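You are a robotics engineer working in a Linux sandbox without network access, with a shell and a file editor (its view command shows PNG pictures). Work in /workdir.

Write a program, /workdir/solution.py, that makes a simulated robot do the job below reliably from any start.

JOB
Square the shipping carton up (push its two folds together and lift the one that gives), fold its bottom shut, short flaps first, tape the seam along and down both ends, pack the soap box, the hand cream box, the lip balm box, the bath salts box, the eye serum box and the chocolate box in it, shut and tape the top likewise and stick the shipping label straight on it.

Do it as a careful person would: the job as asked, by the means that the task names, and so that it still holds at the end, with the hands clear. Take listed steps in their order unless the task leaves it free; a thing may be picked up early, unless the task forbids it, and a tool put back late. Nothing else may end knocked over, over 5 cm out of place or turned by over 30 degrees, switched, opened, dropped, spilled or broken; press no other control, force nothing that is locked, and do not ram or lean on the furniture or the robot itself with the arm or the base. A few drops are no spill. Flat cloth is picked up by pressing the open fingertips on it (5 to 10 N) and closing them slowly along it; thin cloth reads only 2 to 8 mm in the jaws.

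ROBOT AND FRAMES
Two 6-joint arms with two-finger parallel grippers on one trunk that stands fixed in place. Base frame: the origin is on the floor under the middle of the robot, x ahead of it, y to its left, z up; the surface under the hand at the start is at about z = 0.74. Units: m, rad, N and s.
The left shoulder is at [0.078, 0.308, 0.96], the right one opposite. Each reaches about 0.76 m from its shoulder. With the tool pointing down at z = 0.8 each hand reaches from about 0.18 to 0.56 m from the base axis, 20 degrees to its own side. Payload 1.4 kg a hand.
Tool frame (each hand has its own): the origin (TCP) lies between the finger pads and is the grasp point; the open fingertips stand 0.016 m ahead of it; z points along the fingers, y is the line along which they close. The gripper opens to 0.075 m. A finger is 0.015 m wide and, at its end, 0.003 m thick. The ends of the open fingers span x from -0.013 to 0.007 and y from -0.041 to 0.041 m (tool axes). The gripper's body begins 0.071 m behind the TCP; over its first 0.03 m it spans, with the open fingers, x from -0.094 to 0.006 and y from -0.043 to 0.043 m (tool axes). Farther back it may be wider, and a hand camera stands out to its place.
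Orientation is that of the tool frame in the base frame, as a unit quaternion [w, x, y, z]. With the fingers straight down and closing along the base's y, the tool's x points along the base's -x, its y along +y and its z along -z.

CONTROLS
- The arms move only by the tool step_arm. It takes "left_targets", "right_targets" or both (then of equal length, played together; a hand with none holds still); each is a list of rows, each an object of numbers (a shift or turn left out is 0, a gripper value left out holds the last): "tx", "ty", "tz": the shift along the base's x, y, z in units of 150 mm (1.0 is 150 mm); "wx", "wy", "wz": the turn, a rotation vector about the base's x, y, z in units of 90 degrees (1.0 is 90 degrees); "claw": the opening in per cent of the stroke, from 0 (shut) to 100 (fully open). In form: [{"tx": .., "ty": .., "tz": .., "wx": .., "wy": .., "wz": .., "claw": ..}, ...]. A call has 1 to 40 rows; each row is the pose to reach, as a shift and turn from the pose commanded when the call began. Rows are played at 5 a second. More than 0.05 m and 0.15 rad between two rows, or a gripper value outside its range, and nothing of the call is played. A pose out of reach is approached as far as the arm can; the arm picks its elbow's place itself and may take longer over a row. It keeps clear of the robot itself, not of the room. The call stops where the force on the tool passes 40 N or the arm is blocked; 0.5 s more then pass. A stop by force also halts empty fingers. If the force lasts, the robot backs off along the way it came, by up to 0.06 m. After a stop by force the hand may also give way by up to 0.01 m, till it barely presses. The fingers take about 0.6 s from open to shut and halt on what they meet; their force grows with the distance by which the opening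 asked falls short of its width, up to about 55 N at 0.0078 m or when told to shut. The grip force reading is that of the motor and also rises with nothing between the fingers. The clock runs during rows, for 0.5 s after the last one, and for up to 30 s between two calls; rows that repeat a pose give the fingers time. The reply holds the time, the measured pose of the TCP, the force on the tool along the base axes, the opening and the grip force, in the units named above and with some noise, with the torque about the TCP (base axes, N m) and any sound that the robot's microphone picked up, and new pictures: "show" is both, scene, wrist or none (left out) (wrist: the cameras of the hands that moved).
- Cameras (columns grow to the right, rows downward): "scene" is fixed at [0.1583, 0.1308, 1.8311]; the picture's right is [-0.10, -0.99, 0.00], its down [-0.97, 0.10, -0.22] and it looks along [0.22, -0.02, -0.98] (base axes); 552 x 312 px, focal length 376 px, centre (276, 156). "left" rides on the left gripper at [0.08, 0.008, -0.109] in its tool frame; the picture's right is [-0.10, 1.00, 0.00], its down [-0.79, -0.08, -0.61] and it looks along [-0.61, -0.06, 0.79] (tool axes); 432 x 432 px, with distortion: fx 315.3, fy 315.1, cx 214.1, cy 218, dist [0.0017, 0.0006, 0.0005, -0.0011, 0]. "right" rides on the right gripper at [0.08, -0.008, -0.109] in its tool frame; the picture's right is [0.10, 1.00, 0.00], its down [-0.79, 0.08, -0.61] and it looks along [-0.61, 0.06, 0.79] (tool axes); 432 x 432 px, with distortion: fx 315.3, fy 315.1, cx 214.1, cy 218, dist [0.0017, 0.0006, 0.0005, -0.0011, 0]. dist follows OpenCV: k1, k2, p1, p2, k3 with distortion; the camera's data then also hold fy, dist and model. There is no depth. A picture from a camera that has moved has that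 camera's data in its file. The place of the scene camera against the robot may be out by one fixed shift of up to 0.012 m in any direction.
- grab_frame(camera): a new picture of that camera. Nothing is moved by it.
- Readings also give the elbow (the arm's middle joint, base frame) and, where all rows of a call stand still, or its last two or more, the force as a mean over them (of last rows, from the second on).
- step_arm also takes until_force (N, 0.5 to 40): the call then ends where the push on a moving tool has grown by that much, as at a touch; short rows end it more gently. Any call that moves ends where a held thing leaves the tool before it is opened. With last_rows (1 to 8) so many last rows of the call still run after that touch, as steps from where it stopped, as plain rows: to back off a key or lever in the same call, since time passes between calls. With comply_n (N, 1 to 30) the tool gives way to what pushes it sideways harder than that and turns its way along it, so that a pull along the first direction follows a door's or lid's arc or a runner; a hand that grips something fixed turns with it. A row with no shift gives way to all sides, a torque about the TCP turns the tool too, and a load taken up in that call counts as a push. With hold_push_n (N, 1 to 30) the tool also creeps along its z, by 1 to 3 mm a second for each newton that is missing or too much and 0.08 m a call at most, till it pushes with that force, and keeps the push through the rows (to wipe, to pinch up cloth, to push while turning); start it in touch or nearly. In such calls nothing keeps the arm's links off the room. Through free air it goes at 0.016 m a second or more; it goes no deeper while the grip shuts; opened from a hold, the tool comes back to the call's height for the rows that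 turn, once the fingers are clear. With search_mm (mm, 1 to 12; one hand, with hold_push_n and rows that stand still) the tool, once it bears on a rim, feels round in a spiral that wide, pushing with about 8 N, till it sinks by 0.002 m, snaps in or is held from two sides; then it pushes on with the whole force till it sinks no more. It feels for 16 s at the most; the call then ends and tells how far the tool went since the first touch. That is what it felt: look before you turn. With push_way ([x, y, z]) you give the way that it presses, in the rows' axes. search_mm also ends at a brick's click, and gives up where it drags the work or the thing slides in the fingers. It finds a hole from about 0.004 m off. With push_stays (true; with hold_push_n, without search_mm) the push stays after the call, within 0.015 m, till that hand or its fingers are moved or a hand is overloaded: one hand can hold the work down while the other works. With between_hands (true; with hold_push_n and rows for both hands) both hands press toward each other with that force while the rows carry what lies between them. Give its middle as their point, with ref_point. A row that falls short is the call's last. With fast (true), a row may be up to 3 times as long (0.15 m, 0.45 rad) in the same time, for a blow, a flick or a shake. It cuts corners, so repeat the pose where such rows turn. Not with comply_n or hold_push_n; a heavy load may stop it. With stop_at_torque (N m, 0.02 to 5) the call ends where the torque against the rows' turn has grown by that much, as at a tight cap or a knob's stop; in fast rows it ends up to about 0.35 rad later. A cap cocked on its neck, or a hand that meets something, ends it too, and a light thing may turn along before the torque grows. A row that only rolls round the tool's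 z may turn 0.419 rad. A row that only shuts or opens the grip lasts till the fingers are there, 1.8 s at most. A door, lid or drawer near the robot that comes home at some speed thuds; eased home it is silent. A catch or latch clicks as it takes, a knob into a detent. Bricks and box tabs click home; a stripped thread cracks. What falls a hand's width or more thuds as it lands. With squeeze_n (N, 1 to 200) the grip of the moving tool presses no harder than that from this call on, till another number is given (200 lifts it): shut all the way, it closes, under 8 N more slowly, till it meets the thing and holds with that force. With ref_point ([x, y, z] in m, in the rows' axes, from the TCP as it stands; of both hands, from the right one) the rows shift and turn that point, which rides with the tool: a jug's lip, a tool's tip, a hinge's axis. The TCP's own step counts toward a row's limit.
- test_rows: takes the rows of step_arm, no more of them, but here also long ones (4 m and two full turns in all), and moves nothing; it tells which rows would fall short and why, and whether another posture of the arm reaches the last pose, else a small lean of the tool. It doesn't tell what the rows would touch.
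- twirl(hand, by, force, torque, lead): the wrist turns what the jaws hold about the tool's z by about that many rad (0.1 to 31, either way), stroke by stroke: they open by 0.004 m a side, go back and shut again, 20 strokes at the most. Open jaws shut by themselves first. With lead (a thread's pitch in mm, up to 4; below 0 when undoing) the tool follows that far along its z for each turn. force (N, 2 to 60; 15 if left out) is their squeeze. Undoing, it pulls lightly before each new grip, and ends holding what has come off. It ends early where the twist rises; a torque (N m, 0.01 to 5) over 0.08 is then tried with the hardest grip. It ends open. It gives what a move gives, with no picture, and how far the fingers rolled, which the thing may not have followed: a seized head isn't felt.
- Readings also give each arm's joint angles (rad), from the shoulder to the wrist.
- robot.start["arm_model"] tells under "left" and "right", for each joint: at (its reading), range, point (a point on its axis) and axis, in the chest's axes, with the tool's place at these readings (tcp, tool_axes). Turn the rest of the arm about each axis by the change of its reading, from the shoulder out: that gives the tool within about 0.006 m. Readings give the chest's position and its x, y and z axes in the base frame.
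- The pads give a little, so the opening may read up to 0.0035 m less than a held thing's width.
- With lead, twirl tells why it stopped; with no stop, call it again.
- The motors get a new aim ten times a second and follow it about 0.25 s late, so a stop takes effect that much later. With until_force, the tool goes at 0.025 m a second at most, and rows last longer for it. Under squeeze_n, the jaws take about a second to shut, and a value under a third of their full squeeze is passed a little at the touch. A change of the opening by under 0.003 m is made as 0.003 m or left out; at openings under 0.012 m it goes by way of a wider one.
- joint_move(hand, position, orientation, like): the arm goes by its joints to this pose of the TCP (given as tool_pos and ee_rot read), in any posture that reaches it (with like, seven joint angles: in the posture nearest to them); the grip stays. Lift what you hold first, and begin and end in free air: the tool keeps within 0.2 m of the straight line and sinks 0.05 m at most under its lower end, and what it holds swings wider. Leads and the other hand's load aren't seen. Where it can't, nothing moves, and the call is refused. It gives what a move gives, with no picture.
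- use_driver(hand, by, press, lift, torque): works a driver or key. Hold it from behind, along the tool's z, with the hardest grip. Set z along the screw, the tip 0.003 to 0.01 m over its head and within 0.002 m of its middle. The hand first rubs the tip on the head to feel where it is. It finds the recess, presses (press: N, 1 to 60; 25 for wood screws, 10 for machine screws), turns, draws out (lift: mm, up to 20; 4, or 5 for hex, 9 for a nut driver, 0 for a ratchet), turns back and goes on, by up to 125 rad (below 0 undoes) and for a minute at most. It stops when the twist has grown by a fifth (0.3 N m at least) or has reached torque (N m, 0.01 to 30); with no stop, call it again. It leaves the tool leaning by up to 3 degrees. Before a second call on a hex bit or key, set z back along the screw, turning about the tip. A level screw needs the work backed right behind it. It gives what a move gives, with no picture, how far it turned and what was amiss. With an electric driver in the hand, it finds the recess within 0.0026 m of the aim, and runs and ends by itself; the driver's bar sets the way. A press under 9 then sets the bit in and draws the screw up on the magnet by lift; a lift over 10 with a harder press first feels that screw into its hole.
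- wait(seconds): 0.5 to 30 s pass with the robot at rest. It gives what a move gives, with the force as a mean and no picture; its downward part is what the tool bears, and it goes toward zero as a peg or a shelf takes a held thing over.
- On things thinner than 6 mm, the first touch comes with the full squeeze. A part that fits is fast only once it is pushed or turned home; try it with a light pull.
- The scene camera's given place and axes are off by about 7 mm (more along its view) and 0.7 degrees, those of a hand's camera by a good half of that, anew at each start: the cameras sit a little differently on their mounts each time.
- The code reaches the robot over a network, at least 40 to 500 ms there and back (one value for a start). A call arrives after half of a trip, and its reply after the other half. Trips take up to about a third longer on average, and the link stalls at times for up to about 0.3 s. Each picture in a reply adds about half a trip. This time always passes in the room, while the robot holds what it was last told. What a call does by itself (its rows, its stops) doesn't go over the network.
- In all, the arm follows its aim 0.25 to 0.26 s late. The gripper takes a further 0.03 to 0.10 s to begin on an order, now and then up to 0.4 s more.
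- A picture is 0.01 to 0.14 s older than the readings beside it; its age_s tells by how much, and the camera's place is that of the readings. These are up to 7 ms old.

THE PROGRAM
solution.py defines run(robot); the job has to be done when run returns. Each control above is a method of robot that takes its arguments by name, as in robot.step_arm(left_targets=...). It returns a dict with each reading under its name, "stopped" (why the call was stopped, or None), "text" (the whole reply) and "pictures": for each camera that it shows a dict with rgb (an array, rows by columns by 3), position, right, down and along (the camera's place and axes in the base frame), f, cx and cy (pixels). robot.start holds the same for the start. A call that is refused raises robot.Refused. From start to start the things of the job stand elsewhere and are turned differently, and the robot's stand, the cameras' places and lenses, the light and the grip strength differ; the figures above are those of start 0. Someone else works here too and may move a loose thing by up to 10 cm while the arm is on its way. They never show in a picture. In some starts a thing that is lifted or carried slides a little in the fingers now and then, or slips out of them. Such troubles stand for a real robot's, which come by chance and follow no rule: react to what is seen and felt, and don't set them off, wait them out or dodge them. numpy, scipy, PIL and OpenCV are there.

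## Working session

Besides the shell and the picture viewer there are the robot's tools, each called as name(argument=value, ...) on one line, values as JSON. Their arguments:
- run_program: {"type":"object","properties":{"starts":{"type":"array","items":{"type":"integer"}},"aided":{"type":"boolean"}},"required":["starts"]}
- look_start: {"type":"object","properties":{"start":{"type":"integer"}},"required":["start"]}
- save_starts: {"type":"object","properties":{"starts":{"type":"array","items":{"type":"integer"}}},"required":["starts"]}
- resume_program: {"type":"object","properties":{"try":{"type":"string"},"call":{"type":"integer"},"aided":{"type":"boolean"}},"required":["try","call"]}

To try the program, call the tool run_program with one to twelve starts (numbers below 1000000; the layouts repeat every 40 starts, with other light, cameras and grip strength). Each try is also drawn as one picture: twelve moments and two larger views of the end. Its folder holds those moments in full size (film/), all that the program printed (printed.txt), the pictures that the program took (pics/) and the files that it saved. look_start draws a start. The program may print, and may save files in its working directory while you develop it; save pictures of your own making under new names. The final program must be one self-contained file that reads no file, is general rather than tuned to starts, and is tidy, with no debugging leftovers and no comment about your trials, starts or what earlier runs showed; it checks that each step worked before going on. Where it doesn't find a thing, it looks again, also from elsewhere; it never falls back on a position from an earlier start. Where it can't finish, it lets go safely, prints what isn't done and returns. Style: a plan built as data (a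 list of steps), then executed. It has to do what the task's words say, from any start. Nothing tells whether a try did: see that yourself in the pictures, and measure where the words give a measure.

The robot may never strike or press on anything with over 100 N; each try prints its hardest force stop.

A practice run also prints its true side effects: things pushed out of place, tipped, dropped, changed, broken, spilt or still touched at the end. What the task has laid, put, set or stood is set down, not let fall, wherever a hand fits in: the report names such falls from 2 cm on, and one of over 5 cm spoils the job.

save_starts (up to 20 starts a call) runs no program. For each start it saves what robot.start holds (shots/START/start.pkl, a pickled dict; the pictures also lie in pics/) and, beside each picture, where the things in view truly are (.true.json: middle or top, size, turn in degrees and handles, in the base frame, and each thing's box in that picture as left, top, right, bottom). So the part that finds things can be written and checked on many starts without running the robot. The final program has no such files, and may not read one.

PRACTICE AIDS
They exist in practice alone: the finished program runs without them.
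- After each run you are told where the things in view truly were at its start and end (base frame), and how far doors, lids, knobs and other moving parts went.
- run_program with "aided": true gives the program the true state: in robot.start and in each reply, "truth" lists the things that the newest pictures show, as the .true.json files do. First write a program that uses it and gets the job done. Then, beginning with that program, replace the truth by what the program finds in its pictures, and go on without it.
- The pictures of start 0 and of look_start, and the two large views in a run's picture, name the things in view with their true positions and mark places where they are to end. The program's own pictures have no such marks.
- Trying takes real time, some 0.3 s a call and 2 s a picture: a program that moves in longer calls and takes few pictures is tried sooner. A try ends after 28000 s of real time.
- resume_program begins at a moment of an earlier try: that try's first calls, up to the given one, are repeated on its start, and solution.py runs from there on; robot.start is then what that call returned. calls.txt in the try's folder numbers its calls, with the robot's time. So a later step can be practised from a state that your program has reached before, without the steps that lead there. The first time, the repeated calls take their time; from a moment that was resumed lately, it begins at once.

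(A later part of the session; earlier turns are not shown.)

```bash
cd /workdir; cat src/g_tape.py src/y_plan.py
```

```text
# ---------------------------------------------------------------- the tape gun

# The gun can be picked up where it lies only in the first grasp, and can tape only in the second.
FORWARD = Grasp(Ry(-10) @ DOWN, V(-0.072, -0.018, 0), GUN_LEVEL)
REVERSED = Grasp(Ry(-10) @ Rz(180) @ DOWN, V(-0.06, -0.018, 0), GUN_LEVEL)
GRIP_GIVE = 0.0008
WRIST_OVER_BUTT = disc(-0.132, -0.018, 0.075, 0)


def gun_axes(yaw, pitch):
    """The gun stands on edge and points along the seam, up by pitch."""
    return Rz(yaw) @ Rx(pitch) @ np.array([(0, 1, 0), (0, 0, -1), (-1, 0, 0)]).T


def gun_ready(job):
    return job.held["right"].aim(V(0.46, job.carton.place.y - 0.27, 0.95), gun_axes(10, -85), ROLLER)


def holds_gun(rig):
    return 0.016 < rig.opening("right") < 0.028


def gun_room(job, place, grasp):
    """How well the gun at this place can be taken with this grasp: 1 is amply, below 0 not at all."""
    walls, parts = block((-0.08, -0.115, 0), (0.08, 0.115, 0)), [place.carry(part) for part in (GUN_ROLL, GUN_NOSE, GUN_HANDLE)]
    xs = np.vstack(parts)[:, 0]
    rooms = [(xs.min() - 0.255) / 0.05, (0.605 - xs.max()) / 0.04, job.rig.arms["right"].margin(grasp.lying(place)) / 0.2]
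    if min(rooms) > 0:
        rooms += [gap(part, job.label.carry(FEEDER)) / 0.025 for part in parts]
        rooms += [gap(part, carton.carry(walls)) / room for part in parts + [place.carry(WRIST_OVER_BUTT)]
                  for carton, room in ((job.spot, 0.04), (job.carton.place, 0.025))]
    return min(*rooms, 1)


def parking_place(job):
    """Where the gun can lie so that both grasps reach it, clear of the label and the carton."""
    def merit(place):
        return (min(gun_room(job, place, REVERSED), job.rig.arms["right"].margin(FORWARD.lying(place)) / 0.3)
                - place.distance(job.gun))

    best = Place(0.43, job.gun.y - 0.02, -50)
    for steps, counts in (((0.02, 0.02, 10), (5, 8, 4)), ((0.007, 0.007, 4), (2, 2, 2))):
        best = max((Place(*(best[:3] + V(*steps) * k)) for k in itertools.product(*(range(-n, n + 1) for n in counts))), key=merit)
    return best


def look_at_gun(job):
    """Find the gun anew: where it was last, or else anywhere on its side of the table."""
    def sees_gun(views):
        fit = find_gun(views, GUN_REGION)
        if found(fit, 50):
            job.gun = Place(*fit.x[:2], wrap(fit.x[2]))
            return True
        return False

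    for _ in range(3):
        old, views = job.gun, []
        target = old(-0.035, 0, GUN_LEVEL)
        if not (any(sees_gun(views := views + look(job.rig, right=(target + V(*eye), target)))
                    for eye in ((-0.15, 0, 0.3), (-0.2, -0.08, 0.36)))
                or any(sees_gun(views["right"]) for views in survey(job, ["right"]))):
            break
        if job.gun.distance(old) < 0.04:
            return
    raise Trouble("the tape gun is not to be seen")


def pick_gun(job, grasp):
    rig, target = job.rig, grasp.lying(job.gun)
    rig.swing(right=backed(target, 0.13, 0.06))
    rig.move({"right": backed(target, 0.04), "step": 0.025}, {"right": target})
    rig.settle(right=target)
    rig.grip("right", 0)
    if not holds_gun(rig):
        rig.grip("right", 0.06)
        raise Trouble("the gun's handle is not between the fingers")
    job.held["right"], job.gun_home = grasp, job.gun_home or job.gun
    rig.go("right", *(grasp.lying(job.gun, up, GUN_WEIGHT) for up in (0.005, 0.04)))


def lay_gun(job, place):
    rig, grasp = job.rig, job.held["right"]
    rig.move({"right": grasp.lying(place, 0.03, GUN_WEIGHT), "step": 0.025},
             {"right": grasp.lying(place, 0.002, GUN_WEIGHT)}, {"right": grasp.lying(place)}, step=0.006)
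    if not holds_gun(rig):
        raise Trouble("the gun slipped out")
    rig.grip("right", 0.06)
    job.gun = place
    del job.held["right"]
    rig.go("right", backed(grasp.lying(place), 0.13), step=0.025)


def move_gun(job, place):
    """Carry the lying gun over to this place."""
    margin = job.rig.arms["right"].margin
    grasp = max((FORWARD, REVERSED), key=lambda grasp: min(0, *(margin(grasp.lying(at)) for at in (job.gun, place))))
    pick_gun(job, grasp)
    job.rig.go("right", *(grasp.lying(at, 0.1, GUN_WEIGHT) for at in (job.gun, place)), step=0.02)
    lay_gun(job, place)


def lift_gun(job):
    """Take the gun in the grasp for taping; it has to be laid the right way round for that."""
    job.rig.swing(left=job.rig.home("left"))
    look_at_gun(job)
    if gun_room(job, job.gun, REVERSED) < 0:
        job.parking = parking_place(job)
        move_gun(job, job.parking)
        look_at_gun(job)
    job.parking = job.gun
    pick_gun(job, REVERSED)
    job.rig.go("right", REVERSED.lying(job.gun, 0.26, GUN_WEIGHT), step=0.025)
    job.rig.swing(right=gun_ready(job))


def slippage(job):
    """See with the left camera how the gun sits in the fingers.  Returns how far it has slid and pivoted, if it shows."""
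    rig, handle = job.rig, job.rig.point("right", ZERO)
    view, = look(rig, left=(handle + V(-0.13, 0.32, 0.07), handle, -90))
    if not holds_gun(rig):
        raise Trouble("the gun slipped out")
    p, R = rig.pose("right")

    def solids(x):
        slid = REVERSED.slid(*x)
        return (GUN_HANDLE[None] - GUN_LEVEL * UP - slid.at) @ slid.axes @ R.T + p

    seeds = list(itertools.product((0, -0.02, 0.02), [0], (0, -20, 20)))
    fit = locate([view], [view.showing(GUN_BLUE)], solids, seeds, (0.005, 0.003, 4), (0.01, 0.005, 8), gap=4, slack=3)
    if not found(fit, 35):
        return None
    aside, _, pivot = fit.x
    job.held["right"] = REVERSED.slid(aside, 0, pivot)
    return np.abs(fit.x)


def take_gun(job):
    """Have the gun well seated in the hand: one that has pivoted in the fingers is laid down and taken anew."""
    for _ in range(3):
        fresh = "right" not in job.held
        if fresh:
            lift_gun(job)
        slip = slippage(job)
        if fresh if slip is None else (slip < (0.015, 0.02, 8)).all():
            return
        park_gun(job)
    raise Trouble("the gun does not stay put in the fingers")


def park_gun(job):
    if "right" in job.held:
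        job.rig.swing(right=gun_ready(job), left=job.rig.home("left"))
        job.rig.swing(right=job.held["right"].lying(job.parking, 0.26, GUN_WEIGHT))
        lay_gun(job, job.parking)


def gun_is_back(job):
    look_at_gun(job)
    return job.gun.distance(job.gun_home) < 0.02 and abs(wrap(job.gun.yaw - job.gun_home.yaw)) < 12


def restore_gun(job):
    if not gun_is_back(job):
        move_gun(job, job.gun_home)


# ---------------------------------------------------------------- taping

def tape_end(job):
    """Lay a strip up the right end and along the seam, while the left fingers hold flaps and carton down.

    Tape takes only near the seam's middle line and under a firm roller; it is heard as it comes off the roll.
    """
    if "right" not in job.bare:
        return
    take_gun(job)
    rig, place, top = job.rig, job.carton.place, job.hinge + CARD_THICKNESS
    wall, aside = -HALF_LENGTH - CARD_THICKNESS - ROLLER_RADIUS, 0

    def roller(y, z, pitch, along=0, down=0, **extra):
        point, force = place(aside, y + along * GRIP_GIVE, top + z), place.axes @ V(0, along, -down)
        return {"right": job.held["right"].aim(point, gun_axes(place.yaw, pitch), ROLLER, force), **extra}

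    def fingers(y, z, force=0, gape=0.048, **extra):
        R = slant("left", place.yaw, 0, 35, -90)
        return {"left": aim(place(0, y, top + z), R, place.axes @ V(0, -force / 6, -force), claw=gape), **extra}

    def heard(sound, *stages):
        rig.heard = ""
        rig.move(*stages)
        return sound in rig.heard

    rig.swing(**fingers(0.08, 0.08, 0, STROKE), **roller(wall - 0.05, 0.0, -55))
    rig.move(fingers(0.05, 0.055, 0, STROKE), fingers(0.05, 0.02, 5, STROKE, hold=1), fingers(0.05, 0.002, 12), fingers(0.05, 0.002, 24),
             roller(wall - 0.025, -0.058, -40, step=0.02))
    for force, further in ((7, 0), (7.5, 0.009), (7.5, -0.018), (9, 0.009), (10, None)):
        if heard("rip", roller(wall - 0.003, -0.056, -40), roller(wall, -0.055, -40, force),
                 roller(wall, -0.036, -40, force, step=0.008)) or further is None:
            break
        lag = (place(aside) - rig.point("right", rig.aims["right"].ref)) @ place.axes[:, 0]
        aside += lag if abs(lag) > 0.005 and not aside else further
        rig.move(roller(wall - 0.015, -0.04, -40), roller(wall - 0.015, -0.058, -40))
    rig.move(roller(wall, -0.008, -40, force, step=0.008), roller(wall, 0, -44, 1))
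    aside /= 2
    rig.move(roller(wall, 0.024, -75), roller(-0.122, 0.033, -104))
    for force, further in ((10.5, 0.008), (12, -0.016), (12, 0.008), (13, None)):
        if heard("rip", roller(-0.093, 0.028, -104, hold=1), roller(-0.09, 0.012, -104), roller(-0.088, 0.012, -104, 1, force),
                 roller(-0.045, 0.012, -102, 2, force)) or further is None:
            break
        rig.move(roller(-0.045, 0.012, -102), roller(-0.05, 0.028, -104))
        aside += further
    if rig.point("right", rig.aims["right"].ref)[2] < top:
        rig.move(roller(wall - 0.03, -0.02, -90), step=0.03)
        raise Trouble("the roller did not get over the edge")
    expect_flaps(job, (90,) * 4)
    rig.move(fingers(0.06, 0.002), fingers(0.12, 0.01, step=0.03), fingers(0.29, 0.06, step=0.03))
    ends = [roller(0.085, 0.012, -102, 2, force, step=0.015), roller(0.1, 0.015, -95), roller(0.137, 0.014, -80, step=0.015)]
    for stages in (ends, [roller(0.139, -0.008, -75)], [roller(0.139, -0.018, -70)], [roller(0.139, -0.028, -65)]):
        if heard("snap", *stages):
            break
    rig.move(roller(0.148, 0.06, -85), roller(-0.1, 0.08, -90), step=0.03)
    rig.swing(right=gun_ready(job))
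    look_at_carton(job)
    if min(job.carton.flaps[2:]) < 80:
        raise Trouble("the tape does not hold the flaps shut")
    job.bare.remove("right")


def tape_shows(job, views, points):
    """For each point on the seam's line, how much deeper the colour is there than on the card beside it."""
    def colour(view, across):
        return np.mean([view.sample(view.masked(view.saturation), job.carton.place.carry(points + V(x, 0, 0)))
                        for x in (-across, across)], 0)

    return np.fmax.reduce([colour(view, 0.011) / colour(view, 0.05) for view in views])


def is_taped(job):
    """Look at both ends, and note those that lack tape down the wall or on their half of the seam."""
    views, job.bare = {hand: [] for hand in HANDS}, set(HANDS)
    for x, y, z in ((-0.04, 0.29, 0.2), (0.04, 0.27, 0.26), (-0.08, 0.3, 0.14)):
        place = job.carton.place
        gazes = {hand: (place(x, SIDE[hand] * y, job.hinge + z), place(0, SIDE[hand] * 0.06, job.hinge - 0.02), -60) for hand in HANDS}
        for hand, view in zip(HANDS, look(job.rig, **gazes)):
            views[hand].append(view)
        every = views["left"] + views["right"]
        if not sees_carton(job, every):
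            continue
        for end in HANDS:
            wall = np.array([(0, SIDE[end] * (HALF_LENGTH + CARD_THICKNESS), job.hinge - z) for z in (0.014, 0.024, 0.034)])
            seam = np.array([(0, SIDE[end] * y, job.hinge + CARD_THICKNESS) for y in np.arange(0, 0.1, 0.015)])
            if np.r_[tape_shows(job, views[end], wall), tape_shows(job, every, seam)].min() > 1.25:
                job.bare.discard(end)
        if not job.bare:
            return True
    return False


def squeeze_and_slide(job, first, last, half):
    """Slide the carton from first to last between the left fingertip and the gun's butt, each half from its middle."""
    squeeze, friction = (6, 2) if job.hinge == HINGE_BOTTOM_UP else (10, 3.5)

    def pose(share, out=0, force=0, drag=0, up=0, **extra):
        place, ahead, z = first.towards(last, share), first.towards(last, share + 0.1), job.hinge - 0.025 + up
        left, right = (drag * unit(ahead(0, side * half) - place(0, side * half)) - side * force * place.axes[:, 1]
                       for side in (1, -1))
        R = slant("left", place.yaw * (0.6 if place.yaw > 0 else 0.3), 18, 48, 45)
        axes = Ry(-10 - 0.2 * place.yaw) @ Rz(0.25 * place.yaw - 90) @ Ry(-20)
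        butt = place(0, -half - out - 0.006 * abs(sind(place.yaw)), z)
        return {"left": aim(place(0, half + out + 0.003, z), R, left, claw=0),
                "right": job.held["right"].aim(butt, axes, BUTT, right), **extra}

    job.rig.swing(**pose(0, 0.055, up=0.07))
    job.rig.move(pose(0, 0.03, step=0.02), pose(0, step=0.008), *(pose(0, 0, force) for force in (1, 2, 3.5, 5, squeeze, squeeze)),
                 *(pose(k / 6, 0, squeeze, friction, step=0.015) for k in range(1, 7)),
                 pose(1), pose(1, 0.025), pose(1, 0.035, up=0.07), step=0.035)
    job.rig.swing(right=gun_ready(job))


def present_bare_end(job):
    """Bring the carton to the spot with an end that lacks tape to the right; it is squeezed lengthwise and across by turns.

    The soft arms fall short, so each squeeze aims beyond the spot by what the last one missed.
    """
    beyond, onward = job.spot, job.spot._replace(yaw=48)
    for count in range(7):
        place, due = job.carton.place, "right" not in job.bare
        x, y, yaw, _ = np.subtract(place, job.spot)
        if not job.bare or not due and -0.018 - 0.002 * count < x < 0.035 and abs(y) < 0.03 and -8 - count < yaw < 11:
            return
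        take_gun(job)
        lengthwise = -62 - 3 * min(count, 4) < place.yaw < (32 if due else 60)
        goal = (onward if due else beyond) if lengthwise else onward._replace(yaw=onward.yaw - 102)
        job.guesses = [job.carton._replace(place=goal), job.carton]
        if lengthwise:
            squeeze_and_slide(job, place, goal, HALF_LENGTH + CARD_THICKNESS)
        else:
            squeeze_and_slide(job, place._replace(yaw=wrap(place.yaw - 90, 180)), onward, HALF_WIDTH + CARD_THICKNESS)
        look_at_carton(job)
        if not lengthwise and place.yaw > 0 > job.carton.place.yaw:
            job.bare = {other for end, other in zip(HANDS, HANDS[::-1]) if end in job.bare}
        if lengthwise and not due:
            most = V(0.025, 0.025, 10, 0)
            beyond = Place(*(job.spot + np.clip(np.subtract(beyond, job.carton.place), -most, most)))
    raise Trouble("the carton does not come to the spot")


# ---------------------------------------------------------------- the plan

# After a failure the plan is taken up again so many steps back; a step that finds its work done does nothing.
Step = namedtuple("Step", "name action check arguments back", defaults=(None, (), 0))
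TRIES = 7


def sealing(face):
    return [
        Step(f"fold the short {face} flaps", fold_short_flaps),
        Step(f"fold the long {face} flaps", fold_long_flaps, long_flaps_folded),
        Step("set the carton right", present_bare_end),
        Step(f"tape the {face} from one end", tape_end, back=1),
        Step("turn the carton round", present_bare_end),
        Step(f"tape the {face} from the other end", tape_end, back=1),
        Step(f"lay the gun down and inspect the {face} tape", park_gun, is_taped, back=4),
    ]


PLAN = [
    Step("calibrate the arms", calibrate),
    Step("find the things", take_stock),
    Step("clear the spot to work at", clear_spot),
    Step("bring the flat carton within easy reach", shift_flat),
    Step("square the carton up", square_up, is_square, back=1),
    Step("stand it bottom up", stand_up, ready_to_fold),
    *sealing("bottom"),
    Step("turn the carton over", turn_over, is_top_up),
    Step("spread the short top flaps", spread_short_flaps, short_flaps_spread),
    *(Step(f"pack the {box.name}", pack, is_packed, (box,)) for box in BOXES),
    *sealing("top"),
    Step("put the tape gun back", restore_gun, gun_is_back),
    Step("take the label", take_label, holds_label),
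    Step("lay the label on the carton", lay_label),
    Step("press the label down", press_label, is_labelled),
    Step("take the hands away", stand_clear),
]


def withdraw(job):
    """Draw the hands back and up out of whatever they were doing, and find the carton anew."""
    rig, stages, rests = job.rig, [{}, {}], {}
    rig.wait(1)
    for hand in HANDS:
        p, R = rig.pose(hand)
        if isinstance(job.held.get(hand), Grasp) and rig.opening(hand) < 0.012:
            del job.held[hand]
        start, height, grasp = aim(p, R, ref=ZERO), job.hinge + 0.11, job.held.get(hand)
        if grasp is None:
            start, rests[hand] = backed(start, 0.04, min(rig.opening(hand) + 0.012, STROKE)), rig.home(hand)
        elif hand == "right" and isinstance(grasp, Grasp):
            start, rests[hand] = grasp.aim(p, R @ grasp.axes.T, grasp.at), gun_ready(job)
            height = max(1.03, height + p[2] - (p + R @ grasp.axes.T @ (ROLLER - grasp.at))[2])
        stages[0][hand], stages[1][hand] = start, start.shifted(max(height - start.position[2], 0) * UP)
    rig.move(*stages, step=0.02, may_stop=True)
    rig.swing(**rests)
    if job.carton and job.free_hands:
        look_at_carton(job)
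        rig.swing(**{hand: rig.home(hand) for hand in job.free_hands})


def let_go(job):
    """Lay down what the hands hold, and take them away."""
    if isinstance(job.held.get("right"), Grasp):
        park_gun(job)
    if "left" in job.held:
        put_aside(job, min(BOXES, key=lambda box: abs(box.width - job.rig.opening("left"))))
    stand_clear(job)


def attempt(job, step):
    """Do a step and check it.  Returns whether it worked."""
    try:
        step.action(job, *step.arguments)
        if step.check is None or step.check(job, *step.arguments):
            return True
        print(f"{step.name}: that did not work")
    except (Trouble, job.rig.robot.Refused) as trouble:
        print(f"{step.name}: {trouble}")
    return False


def execute(job, number=0):
    """Work through the plan.  Returns the steps that are not done."""
    failures = Counter()
    while number < len(PLAN) and failures[number] < TRIES:
        job.failures = failures[number]
        if attempt(job, PLAN[number]):
            number += 1
        else:
            failures[number] += 1
            attempt(job, Step("withdraw", withdraw))
            number -= PLAN[number].back * (failures[number] < TRIES)
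    return PLAN[number:]


def run(robot):
    job = Job(robot)
    left_over = execute(job)
    if left_over:
        attempt(job, Step("let go", let_go))
        print("Not done: " + "; ".join(step.name for step in left_over))
    else:
        print("Done.")
```

```bash
cd /workdir; cat src/d_things.py src/e_job.py src/z_dev.py
```

```text
# ---------------------------------------------------------------- the things

CARD = Colour(-58, 16, 0.19, 0.62)
FINGERTIPS = np.array([(0.005, -0.04, 0.016), (0.005, 0.04, 0.016)])
CARD_THICKNESS = 0.0035


def flat_panel(y0, y1, z0, z1, half):
    corners = block((-half, y0, TABLE), (half, y1, TABLE + CARD_THICKNESS))
    corners[:, 2] += np.where(CORNERS[:, 1] > 0, z1, z0)
    return corners


# The flat carton: each wall, and the same again with its two flaps.  Its folds are at y = -0.185 and 0.185.
FLAT = np.array([flat_panel(y0 + inset, y1 - inset, z0, z1, half)
                 for y0, y1, z0, z1, flaps in ((-0.035, 0.185, 0, 0, 0.1235), (-0.185, -0.035, 0.005, 0, 0.1192),
                                               (0.035, 0.185, 0.006, 0.0035, 0.1192),
                                               (-0.185, 0.035, 0.006, 0.006, 0.1235))
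                 for inset, half in ((-0.001, 0.048), (0.0028, flaps))])


def find_flat(views):
    images = [view.showing(CARD) for view in views]
    seeds = [(x, y, yaw) for x, y in patches(views, images, TABLE, (0.15, 0.7, -0.4, 0.4), 1500) or [(0.45, 0)]
             for yaw in (-45, -20, 0, 20, 45)]
    return locate(views, images, lambda x: Place(*x).carry(FLAT), seeds, (0.03, 0.03, 10), (0.05, 0.05, 20), gap=7, slack=4.5)


def fit_arms(views, flat):
    """Both arms' errors and the flat carton's place, from its outline in all these views."""
    arms = {view.arm.name: view.arm for view in views}
    size, tips = len(ERROR_SPREAD), {}
    for hand, arm in arms.items():
        arm.error = np.zeros(size)
        own = [view for view in views if view.arm is arm]
        arm.shade, pixels = fingertips(own)
        tips[hand] = own[0], pixels

    def error(x, hand):
        return x[3:].reshape(2, size)[HANDS.index(hand)]

    def scene(x):
        shape = Place(*x[:3]).carry(FLAT)
        return [view.project(shape, view.camera(error(x, view.arm.name))) for view in views]

    def other_misses(x):
        """The fingertips have to show where they do, and straight ahead the TCP is about where it is read."""
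        misses = []
        for hand, (view, pixels) in tips.items():
            arm = arms[hand]
            p, R = arm.pose(view.q, error(x, hand))
            misses += list(view.project(FINGERTIPS @ R.T + p, view.camera(error(x, hand))) - pixels)
            misses.append((arm.pose(AHEAD, error(x, hand))[0] - arm.chain(AHEAD)[0]) / 0.002)
        return np.concatenate(misses)

    mean = np.r_[flat[:3], np.zeros(2 * size)]
    fit = fit_outline(mean, mean, np.r_[0.1, 0.1, 30, ERROR_SPREAD, ERROR_SPREAD], scene,
                      [view.showing(CARD) for view in views], (50, 40, 25, 15, 8, 5, 4), more=other_misses)
    for hand, arm in arms.items():
        arm.error = error(fit.x, hand)
    return fit


# The standing carton in its own axes: y runs along the seam, the far side is at +x.
HALF_LENGTH, HALF_WIDTH = 0.11, 0.075
HINGE_BOTTOM_UP, HINGE_TOP_UP, FLAP = 0.911, 0.838, 0.075
# lying is 1 where the bottom faces the robot and -1 where it faces away; hinge is the height of the upper flaps' creases.
Carton = namedtuple("Carton", "place skew flaps lying hinge", defaults=[0, HINGE_BOTTOM_UP])


def carton_solids(x, hinge, lying=0):
    """Walls and upper flaps for x: place, skew, and how far the left, right, far and near flaps lean in."""
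    along, across = V(0, 1, 0), Rz(x[3]) @ V(1, 0, 0)
    sides = ((HALF_LENGTH * along, across, HALF_WIDTH, 0.004), (-HALF_LENGTH * along, -across, HALF_WIDTH, 0.004),
             (HALF_WIDTH * across, -along, HALF_LENGTH, 0), (-HALF_WIDTH * across, along, HALF_LENGTH, 0))
    u, v, w = (CORNERS * V(2, CARD_THICKNESS, 1) - V(1, CARD_THICKNESS / 2, 0)).T[:, :, None]
    solids = []
    for (middle, way, half, lower), lean in zip(sides, x[4:]):
        out = V(-way[1], way[0], 0)
        pivot = middle + CARD_THICKNESS / 2 * out + (hinge - lower) * UP
        solids.append(pivot + u * (half + 0.002) * way + v * out + w * (TABLE - pivot[2]) * UP)
        rise, face = cosd(lean) * UP - sind(lean) * out, cosd(lean) * out + sind(lean) * UP
        solids.append(pivot + u * (half - 0.002) * way + v * face + w * FLAP * rise)
    if hinge == HINGE_TOP_UP:
        solids.append(block((-HALF_WIDTH, -HALF_LENGTH, TABLE), (HALF_WIDTH, HALF_LENGTH, TABLE + CARD_THICKNESS)))
    solids = np.array(solids)
    if lying:
        solids = (solids - 0.8635 * UP) @ Ry(90 * lying) + (TABLE + HALF_WIDTH * across[0] + CARD_THICKNESS) * UP
    return Place(*x[:3]).carry(solids)


def find_carton(views, expected, far=False):
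    """The opened carton, looked for near where and how it is expected, or else far around."""
    images = [view.showing(CARD) for view in views]
    loose = expected.hinge == HINGE_BOTTOM_UP
    mean = V(*expected.place[:3], expected.skew * loose, *expected.flaps)
    shifts, turns = ((-0.1, -0.05, 0, 0.05, 0.1), (-60, -30, 0, 30, 60, 90)) if far else ((0,), (0,))
    seeds = [mean + V(x, y, yaw, 0, 0, 0, 0, 0) for x in shifts for y in shifts for yaw in turns]
    return locate(views, images, lambda x: carton_solids(x, expected.hinge, expected.lying), seeds,
                  (0.015, 0.015, 8, 0, 0, 0, 0, 0), (0.02, 0.02, 15, 5 if loose else 0.3, 12, 12, 12, 12), slack=4.5, setback=0.005)


Box = namedtuple("Box", "name length width height colour")
BOXES = [Box("soap box", 0.078, 0.052, 0.028, Colour(11, 24, 0.075, 0.45)),
         Box("hand cream box", 0.095, 0.040, 0.030, Colour(-131, 20, 0.13, 2)),
         Box("lip balm box", 0.072, 0.030, 0.024, Colour(-83, 11, 0.3, 2)),
         Box("bath salts box", 0.075, 0.050, 0.032, Colour(61, 20, 0.13, 2)),
         Box("eye serum box", 0.085, 0.032, 0.032, Colour(139, 18, 0.14, 2)),
         Box("chocolate box", 0.085, 0.054, 0.022, Colour(5, 16, 0.36, 3))]


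def box_solid(box):
    return block((-box.length / 2, -box.width / 2, 0), (box.length / 2, box.width / 2, box.height))


def find_box(views, box, region, raised=0):
    """Place of a box that lies flat within (x0, x1, y0, y1), with its length along its own x.

    In the carton its sides may take on the colour of the card, so that only its top shows.
    """
    images, whole = [view.showing_pale(box.colour) for view in views], box_solid(box)[None] + (TABLE + raised) * UP
    shapes = [whole] + [np.maximum(whole, V(-1, -1, whole[..., 2].max() - 0.001))] * bool(raised)
    return max((search(views, images, solids, region, range(-75, 91, 15), 60, 4, 3) for solids in shapes), key=lambda fit: fit.share)


def disc(x, y, radius, z):
    angles = np.arange(8) * math.pi / 4
    return np.c_[x + radius * np.cos(angles), y + radius * np.sin(angles), np.full(8, z)]


# The tape gun in its own axes, as it lies on its side: x runs from the butt to the roller.
GUN_BLUE = Colour(134, 18, 0.22, 2)
GUN_LEVEL = 0.766
GUN_HANDLE, GUN_HUB = block((-0.152, -0.028, 0.7515), (-0.025, -0.008, 0.7825)), disc(0.035, 0.011, 0.0368, 0.7914)
GUN_ROLL = np.vstack([disc(0.035, 0.011, 0.06, z) for z in (TABLE, 0.792)])
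GUN_NOSE = block((0.05, -0.062, TABLE), (0.155, -0.012, 0.792))
ROLLER, BUTT, GUN_MIDDLE = V(0.142, -0.049, 0), V(-0.153, -0.018, 0), V(0.01, 0, 0)
ROLLER_RADIUS, GUN_WEIGHT = 0.012, 4.3


def find_gun(views, region):
    return search(views, [view.showing(GUN_BLUE) for view in views], np.array([GUN_HANDLE, GUN_HUB]), region, range(-180, 180, 10), 300)


def tumbled(yaw, pitch, roll):
    return Rz(yaw) @ Ry(pitch) @ Rx(roll)


def find_fallen_gun(views):
    """The gun in any pose: its origin, yaw, pitch and roll.  From the side of its metal plate only a strip of the hub shows."""
    images, eyes = [view.showing(GUN_BLUE) for view in views], [view.camera()[0] for view in views]
    front = np.array([GUN_HANDLE, GUN_HUB]) - GUN_LEVEL * UP
    back = np.array([front[0], np.maximum(front[1] * (1, 1, -1), (-1, 0.025, -1))])
    middles, fits = patches(views, images, 0.785, GUN_REGION, 300)[:4], [Fit(None, 0.0, 0)]

    def solids(x):
        axes = tumbled(*x[3:])
        return [(front if (eye - x[:3]) @ axes[:, 2] > 0 else back) @ axes.T + x[:3] for eye in eyes]

    for roll, z in ((0, GUN_LEVEL), (-90, 0.795), (90, 0.785), (180, GUN_LEVEL)) if middles else ():
        seeds = [(*(V(x, y, z) - tumbled(yaw, 0, roll) @ part * (1, 1, 0)), yaw, 0, roll)
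                 for x, y in middles for part in front.mean(1) for yaw in range(-180, 180, 15)]
        fits.append(locate(views, images, solids, seeds, (0.012, 0.012, 0.008, 6, 6, 6), (0.02, 0.02, 0.015, 10, 10, 10), slack=3.5))
    return max(fits, key=lambda fit: fit.share * min(fit.count, 100))


LABEL_LEVEL = 0.815
LABEL = block((-0.057, -0.038, 0), (0.057, 0.038, 0.0001))
FEEDER = block((-0.06, -0.058, TABLE), (0.085, 0.058, LABEL_LEVEL))


def label_image(view):
    """What is plain and nearly as bright as the brightest, with the print filled in."""
    plain = view.saturation < 0.14
    top = np.percentile(view.light[plain], 99)
    white = np.nan_to_num(view.masked(ramp(view.light, 0.74 * top, 0.9 * top) * plain))
    return view.masked(cv2.morphologyEx(white, cv2.MORPH_CLOSE, np.ones((9, 9))))


def paper_image(view):
    """What has no colour, as the label has none where it shows against the carton."""
    plain = np.maximum(ramp(view.saturation, 0.27, 0.15), view.light < 50)
    return view.masked(cv2.morphologyEx(np.float32(plain), cv2.MORPH_CLOSE, np.ones((5, 5))))


def find_label(views, region):
    return search(views, [label_image(view) for view in views], LABEL[None] + LABEL_LEVEL * UP, region, range(-60, 61, 15), 500)


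# ---------------------------------------------------------------- looking over the bench

# Camera places and wrist rolls that together tell an arm's errors apart; y is for the left arm.
CALIBRATION_VIEWS = [((0.30, 0.28, 1.08), 35), ((0.46, 0.35, 1.10), 100), ((0.45, 0.35, 1.03), -100),
                     ((0.24, 0.43, 1.08), -100), ((0.20, 0.21, 1.21), -100)]
# What to look at, how far behind it the camera stands, and the wrist's roll: together these show an arm's side of the table.
SURVEY = [(0.42, 0.38, 0.17, 0), (0.26, 0.36, 0.06, 0), (0.57, 0.36, 0.22, 0), (0.4, 0.21, 0.15, 0),
          (0.25, 0.52, 0.02, 90), (0.36, 0.54, 0.15, 0), (0.26, 0.21, 0.05, 0), (0.55, 0.54, 0.22, 0)]
BOX_REGION, GUN_REGION = (0.15, 0.78, -0.1, 0.68), (0.12, 0.72, -0.68, 0.05)


class Job:
    """The robot, and what is known of the things."""

    def __init__(self, robot):
        self.rig = Rig(robot)
        self.flat = self.carton = self.label = self.gun = self.gun_home = self.parking = self.spot = self.bench = None
        self.boxes, self.shapes, self.held = {}, {}, {}
        self.guesses = []
        self.bare = set()
        self.failures = 0

    @property
    def hinge(self):
        return self.carton.hinge if self.carton else HINGE_BOTTOM_UP

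    @property
    def free_hands(self):
        return [hand for hand in HANDS if hand not in self.held]


class Grasp(namedtuple("Grasp", "axes at level")):
    """The tool's axes and TCP in a thing's own axes, and the height of their origin when it lies on the table."""

    def aim(self, point, axes, ref=ZERO, force=ZERO, weight=GUN_WEIGHT):
        """The thing has these axes, and its point ref stands at this point and pushes with this force."""
        target = aim(point, axes @ self.axes, force, self.axes.T @ (ref - self.at))
        return target._replace(wrench=target.wrench + weight * np.r_[UP, np.cross(axes @ (GUN_MIDDLE - self.at), UP)])

    def slid(self, aside, deeper, pivot):
        axes = self.axes @ Ry(pivot)
        return self._replace(axes=axes, at=self.at + axes @ V(aside, 0, deeper))

    def lying(self, place, up=0, weight=0):
        return self.aim(place(*self.at) + (self.level + up) * UP, place.axes, self.at, weight=weight)


def look(rig, **gazes):
    """A picture from each hand, given its camera's place, what to look at, and the wrist's roll."""
    rig.swing(**{hand: rig.arms[hand].gaze(*gaze) for hand, gaze in gazes.items()})
    return [rig.view(hand) for hand in gazes]


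def mirrored(hand, point):
    return V(point[0], SIDE[hand] * point[1], point[2])


def around(place, reach):
    return place.x - reach, place.x + reach, place.y - reach, place.y + reach


def look_for_flat(job):
    rig = job.rig
    rig.swing(**{hand: rig.home(hand) for hand in HANDS})
    views = [rig.view(hand) for hand in HANDS]
    for y in (0.1, -0.15, None):
        fit = find_flat(views)
        if found(fit, 30, 0.12):
            job.flat = Place(fit.x[0], fit.x[1], wrap(fit.x[2], 180))
            return views
        if y is not None:
            views = look(rig, **{hand: (mirrored(hand, (0.28, 0.25, 1.15)), V(0.42, y, TABLE)) for hand in HANDS})
    raise Trouble("the flat carton is not to be seen")


def look_at_flat(job):
    def sees_flat():
        target = job.flat(z=TABLE)
        fit = find_flat(look(job.rig, **{hand: (target + mirrored(hand, (-0.16, 0.2, 0.38)), target, -60) for hand in HANDS}))
        if found(fit, 120, 0.7):
            job.flat = Place(*fit.x[:2], wrap(fit.x[2], 180))
            return True
        return False

    if not (sees_flat() or look_for_flat(job) and sees_flat()):
        raise Trouble("the carton does not lie flat")


def calibrate(job):
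    views = look_for_flat(job)
    for stations in zip(CALIBRATION_VIEWS, CALIBRATION_VIEWS[::-1]):
        views += look(job.rig, **{hand: (mirrored(hand, eye), job.flat(z=TABLE), roll)
                                  for hand, (eye, roll) in zip(HANDS, stations)})
    fit = fit_arms(views, job.flat)
    if not found(fit, 500, 0.85):
        raise Trouble("the views of the flat carton do not agree")
    job.flat = Place(*fit.x[:3])


def survey(job, hands):
    """Ever more views of the table from each of these hands."""
    views = {hand: [] for hand in hands}
    for x, y, back, roll in SURVEY:
        gazes = {hand: (mirrored(hand, (x - back, y, TABLE + 0.41)), mirrored(hand, (x, y, TABLE)), roll) for hand in hands}
        for hand, view in zip(hands, look(job.rig, **gazes)):
            views[hand].append(view)
        yield views


def take_stock(job):
    """Find the boxes, the tape gun and the label, and choose where to work."""
    for views in itertools.islice(survey(job, HANDS), 2, None):
        boxes = {box.name: find_box(views["left"], box, BOX_REGION) for box in BOXES}
        gun, label = find_gun(views["right"], GUN_REGION), find_label(views["right"], GUN_REGION)
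        if all(found(fit, 40) for fit in (*boxes.values(), gun, label)):
            break
    else:
        raise Trouble("not all the things are to be seen")
    job.boxes = {name: Place(*fit.x[:2], wrap(fit.x[2], 180)) for name, fit in boxes.items()}
    job.gun, job.label = Place(*gun.x), Place(*label.x)
    xs, ys, _, _ = np.transpose(list(job.boxes.values()))
    job.bench = max(xs.min(), 0.31), xs.max(), max(ys.max(), min(ys.mean() + 0.17, 0.5))
    nearest = min(place.y for place in job.boxes.values() if place.x < 0.55)
    job.spot = Place(0.412, np.clip(max(nearest - 0.245, job.gun.y + 0.29), 0.035, 0.095), 15)


def expect_flaps(job, flaps):
    """At the next look each flap may lean as flaps tells, or still about as it does."""
    leans = [[new, mix(was, new, 0.25)][:1 + (abs(new - was) > 20)] for was, new in zip(job.carton.flaps, flaps)]
    job.guesses = [job.carton._replace(flaps=guess) for guess in itertools.product(*leans)]


def sees_carton(job, views, far=False):
    """Find the carton in these views, in the likeliest of the states that it may be in."""
    fits = [(find_carton(views, guess, far), guess) for guess in job.guesses or [job.carton]]
    fit, guess = max(fits, key=lambda pair: pair[0].share + 0.05 * (pair is fits[0]))
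    if not found(fit, 60 * min(len(views), 2), 0.7):
        return False
    job.carton = guess._replace(place=Place(*fit.x[:2], wrap(fit.x[2], 180)), skew=fit.x[3], flaps=tuple(fit.x[4:]))
    job.guesses = []
    return True


def look_at_carton(job):
    """Find the carton anew, with the cameras of the hands that are free."""
    likeliest, views = (job.guesses or [job.carton])[0], []
    target = likeliest.place(z=likeliest.hinge - 0.04)
    for back, aside, height, roll in ((0.17, 0.21, 0.33, -60), (0.1, 0.26, 0.27, -35), (0.2, 0.28, 0.38, -50)):
        eyes = {hand: target + mirrored(hand, (max(-back, 0.2 - target[0]), aside, height)) for hand in job.free_hands}
        views += look(job.rig, **{hand: (eye, target, roll) for hand, eye in eyes.items()})
        if len(views) > 1 and (sees_carton(job, views) or sees_carton(job, views, far=True)):
            return views
    raise Trouble("the carton does not stand as it should")




# ================================================================ dev harness
import pickle as _pk, io as _io, zlib as _zl, base64 as _b64, traceback as _tb
np.set_printoptions(suppress=True, linewidth=200)
def T(*a):
    with open("trace.txt", "a") as f: print(*a, file=f)
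class _P(_pk.Pickler):
    def persistent_id(s, o):
        if isinstance(o, type) and globals().get(o.__name__) is o: return o.__name__
        if isinstance(o, Spy): return "SPY"
class _U(_pk.Unpickler):
    def persistent_load(s, n): return globals()[n]
def truth_line(tr, only=None):
    out = []; fl = []
    for t in tr or []:
        n = t["name"]
        if n.startswith("shipping carton") and "now" in t: w = n.split()[2:4]; fl.append(w[0][0].upper() + w[1][0] + f"{t['now']:g}")
        elif n == "shipping carton": out.append(f"C{t['centre']} y{t['yaw']:g} t{t['tilt']}")
        elif n == "shipping carton inside": out.append(f"in{t['top']}")
        elif only and any(k in n for k in only) and "centre" in t: out.append(f"{n.split()[-1 if 'box' not in n else 0]}{t['centre']} y{t.get('yaw')} t{t.get('tilt')}")
    return " ".join(out + sorted(fl))
class Spy:
    def __init__(s, robot): s.r = robot; s.start = robot.start; s.Refused = robot.Refused; s.n = 0; s.t = robot.start.get("t", 0); s.truth = None
    def __getattr__(s, name):
        def call(**k):
            try: rep = getattr(s.r, name)(**k)
            except s.Refused as e: T("REFUSED", str(e)[:200]); raise
            s.n += 1; s.t = rep.get("t", s.t); s.truth = rep.get("truth")
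            extra = [l[:140] for l in rep["text"].split("\n") if not l.startswith(("t:", "left_", "right_", "left joints", "right joints", "chest", "truth", "stops so far", "picture"))]
            if name == "grab_frame": T(f"[{s.n}] {k['camera']} t={s.t:.0f}", truth_line(s.truth, DEV.get("show")))
            elif extra: T(f"[{s.n}] NOTE", extra)
            with open("log.pkl", "ab") as f: _pk.dump(dict(n=s.n, call=name, **{a: v for a, v in rep.items() if a != "pictures"}), f)
            return rep
        return call
_play, _move, _locate, _fit_arms = Rig.play, Rig.move, locate, fit_arms
def play(s, paths, **o):
    r = _play(s, paths, **o); line = f"[{s.robot.n}] t={s.robot.t:.0f}"
    for h, path in paths.items():
        a = path[-1]; p, R = s.pose(h); give = max(np.degrees(np.linalg.norm(rotation_vector(s.arms[h].pose(s.arms[h].solve(t)[0])[1] @ t.R.T))) for t in path)
        line += f" | {h[0]} {(p + R @ a.ref).round(3)} e{((p + R @ a.ref - a.point) * 1000).round(0)} r{np.degrees(np.linalg.norm(rotation_vector(R @ a.R.T))):.0f} F{V(*s.reading[h + '_contact_force']).round(0)} op{s.opening(h) * 1000:.0f}" + (f" GIVE{give:.0f}" if give > 2 else "")
    T(line.replace(". ", " ").replace(".]", "]"), r or "")
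    return r
def move(s, *stages, **o):
    if not DEV.get("watching") or not DEV.get("since", 0) <= s.robot.n < DEV.get("until", 9999): return _move(s, *stages, **o)
    k = DEV.get("split", 99)
    for i in range(0, len(stages), k):
        r = _move(s, *stages[i:i + k], **o); s.robot.grab_frame(camera="scene")
        if r: return r
def locate(*a, **k):
    f = _locate(*a, **k); T("    fit", None if f.x is None else f.x.round(3), f"share {f.share:.2f} n {f.count}"); return f
def fit_arms(*a):
    f = _fit_arms(*a); T("    arms", f.x[:3].round(3), f"share {f.share:.2f} n {f.count}", np.degrees(f.x[3:9]).round(1), np.degrees(f.x[21:27]).round(1)); return f
Rig.play, Rig.move = play, move
_print = print
def print(*a, file=None):
    if file: return _print(*a, file=file)
    _print(*a); T("PRINT", *a)
_attempt, _slippage, _tape_shows = attempt, slippage, tape_shows
class Stop(BaseException): pass
def slippage(job):
    r = _slippage(job); g = job.held["right"]; p, R = job.rig.pose("right"); note = ""
    t = next((t for t in SPY.truth or [] if "gun" in t["name"] and "centre" in t), None)
    if t:
        true = (V(*t["centre"]) - p) @ R; seen = (V(0, 0, 0.003) - g.at) @ g.axes; note = f"true {(true * 1000).round(0)} seen {(seen * 1000).round(0)}"
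    T("    GRASP", r if r is None else (r * (1000, 1000, 1)).round(1), note); return r
def tape_shows(*a):
    r = _tape_shows(*a); T("    TAPE", r.round(2)); return r
def attempt(job, step):
    k = next((i for i, s in enumerate(PLAN) if s is step), None)
    if k is not None and k >= DEV.get("stop", 99): raise Stop
    T(f"==== {k} {step.name}"); DEV["watching"] = k in DEV.get("watch", ())
    ok = _attempt(job, step)
    if ok and k is not None:
        job.rig.reading.pop("pictures", None); b = _io.BytesIO(); _P(b).dump((k + 1, SPY.n, job))
        with open(f"state_{k + 1}.txt", "w") as f: f.write(f"{SPY.n} {round(SPY.t, 2)} " + _b64.b64encode(_zl.compress(b.getvalue())).decode())
    return ok
def run(robot):
    global SPY
    SPY = Spy(robot); first = 0
    if DEV["states"]:
        loaded = [_U(_io.BytesIO(_zl.decompress(_b64.b64decode(b)))).load() for b in DEV["states"].values()]
        first, SPY.n, job = min(loaded, key=lambda e: sum(np.abs(np.subtract(e[2].rig.reading[k], robot.start[k])).sum() for k in ("left_joint angles", "right_joint angles") if k in robot.start))
        for k, v in Job(SPY).__dict__.items(): job.__dict__.setdefault(k, v)
        for k, v in Rig(SPY).__dict__.items(): job.rig.__dict__.setdefault(k, v)
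        if "hinge" in job.__dict__:
            job.carton = job.carton and job.carton._replace(hinge=min((HINGE_BOTTOM_UP, HINGE_TOP_UP), key=lambda h: abs(h - job.__dict__["hinge"]))); del job.__dict__["hinge"]
            job.held = {"right": job.grasp} if job.grasp else {}; job.bare = set(HANDS); job.parking = job.gun if first > 7 else None
            if job.carton: job.boxes = {b.name: job.boxes.get(b.name) or berth_of(job, b) for b in BOXES}
            first -= first > 7
    else: job = Job(SPY)
    first += DEV.get("shift", 0)
    if "at" in DEV:
        job.rig.reading.update(robot.start); SPY.n = DEV["at"]; job.rig.adrift = True
        for h in HANDS: job.rig.forget(h)
    if "before" in DEV: DEV["before"](job)
    try:
        if "at" in DEV: attempt(job, Step("withdraw", withdraw))
        rest = execute(job, first)
        if rest: print("FAILED", rest[0].name); attempt(job, Step("let go", let_go))
        else: print("ok", SPY.n, round(SPY.t))
    except Stop: print("stopped", SPY.n, round(SPY.t))
    except Exception: T(_tb.format_exc()); print(_tb.format_exc()[-200:]); return
    if "after" in DEV: DEV["after"](job)
```

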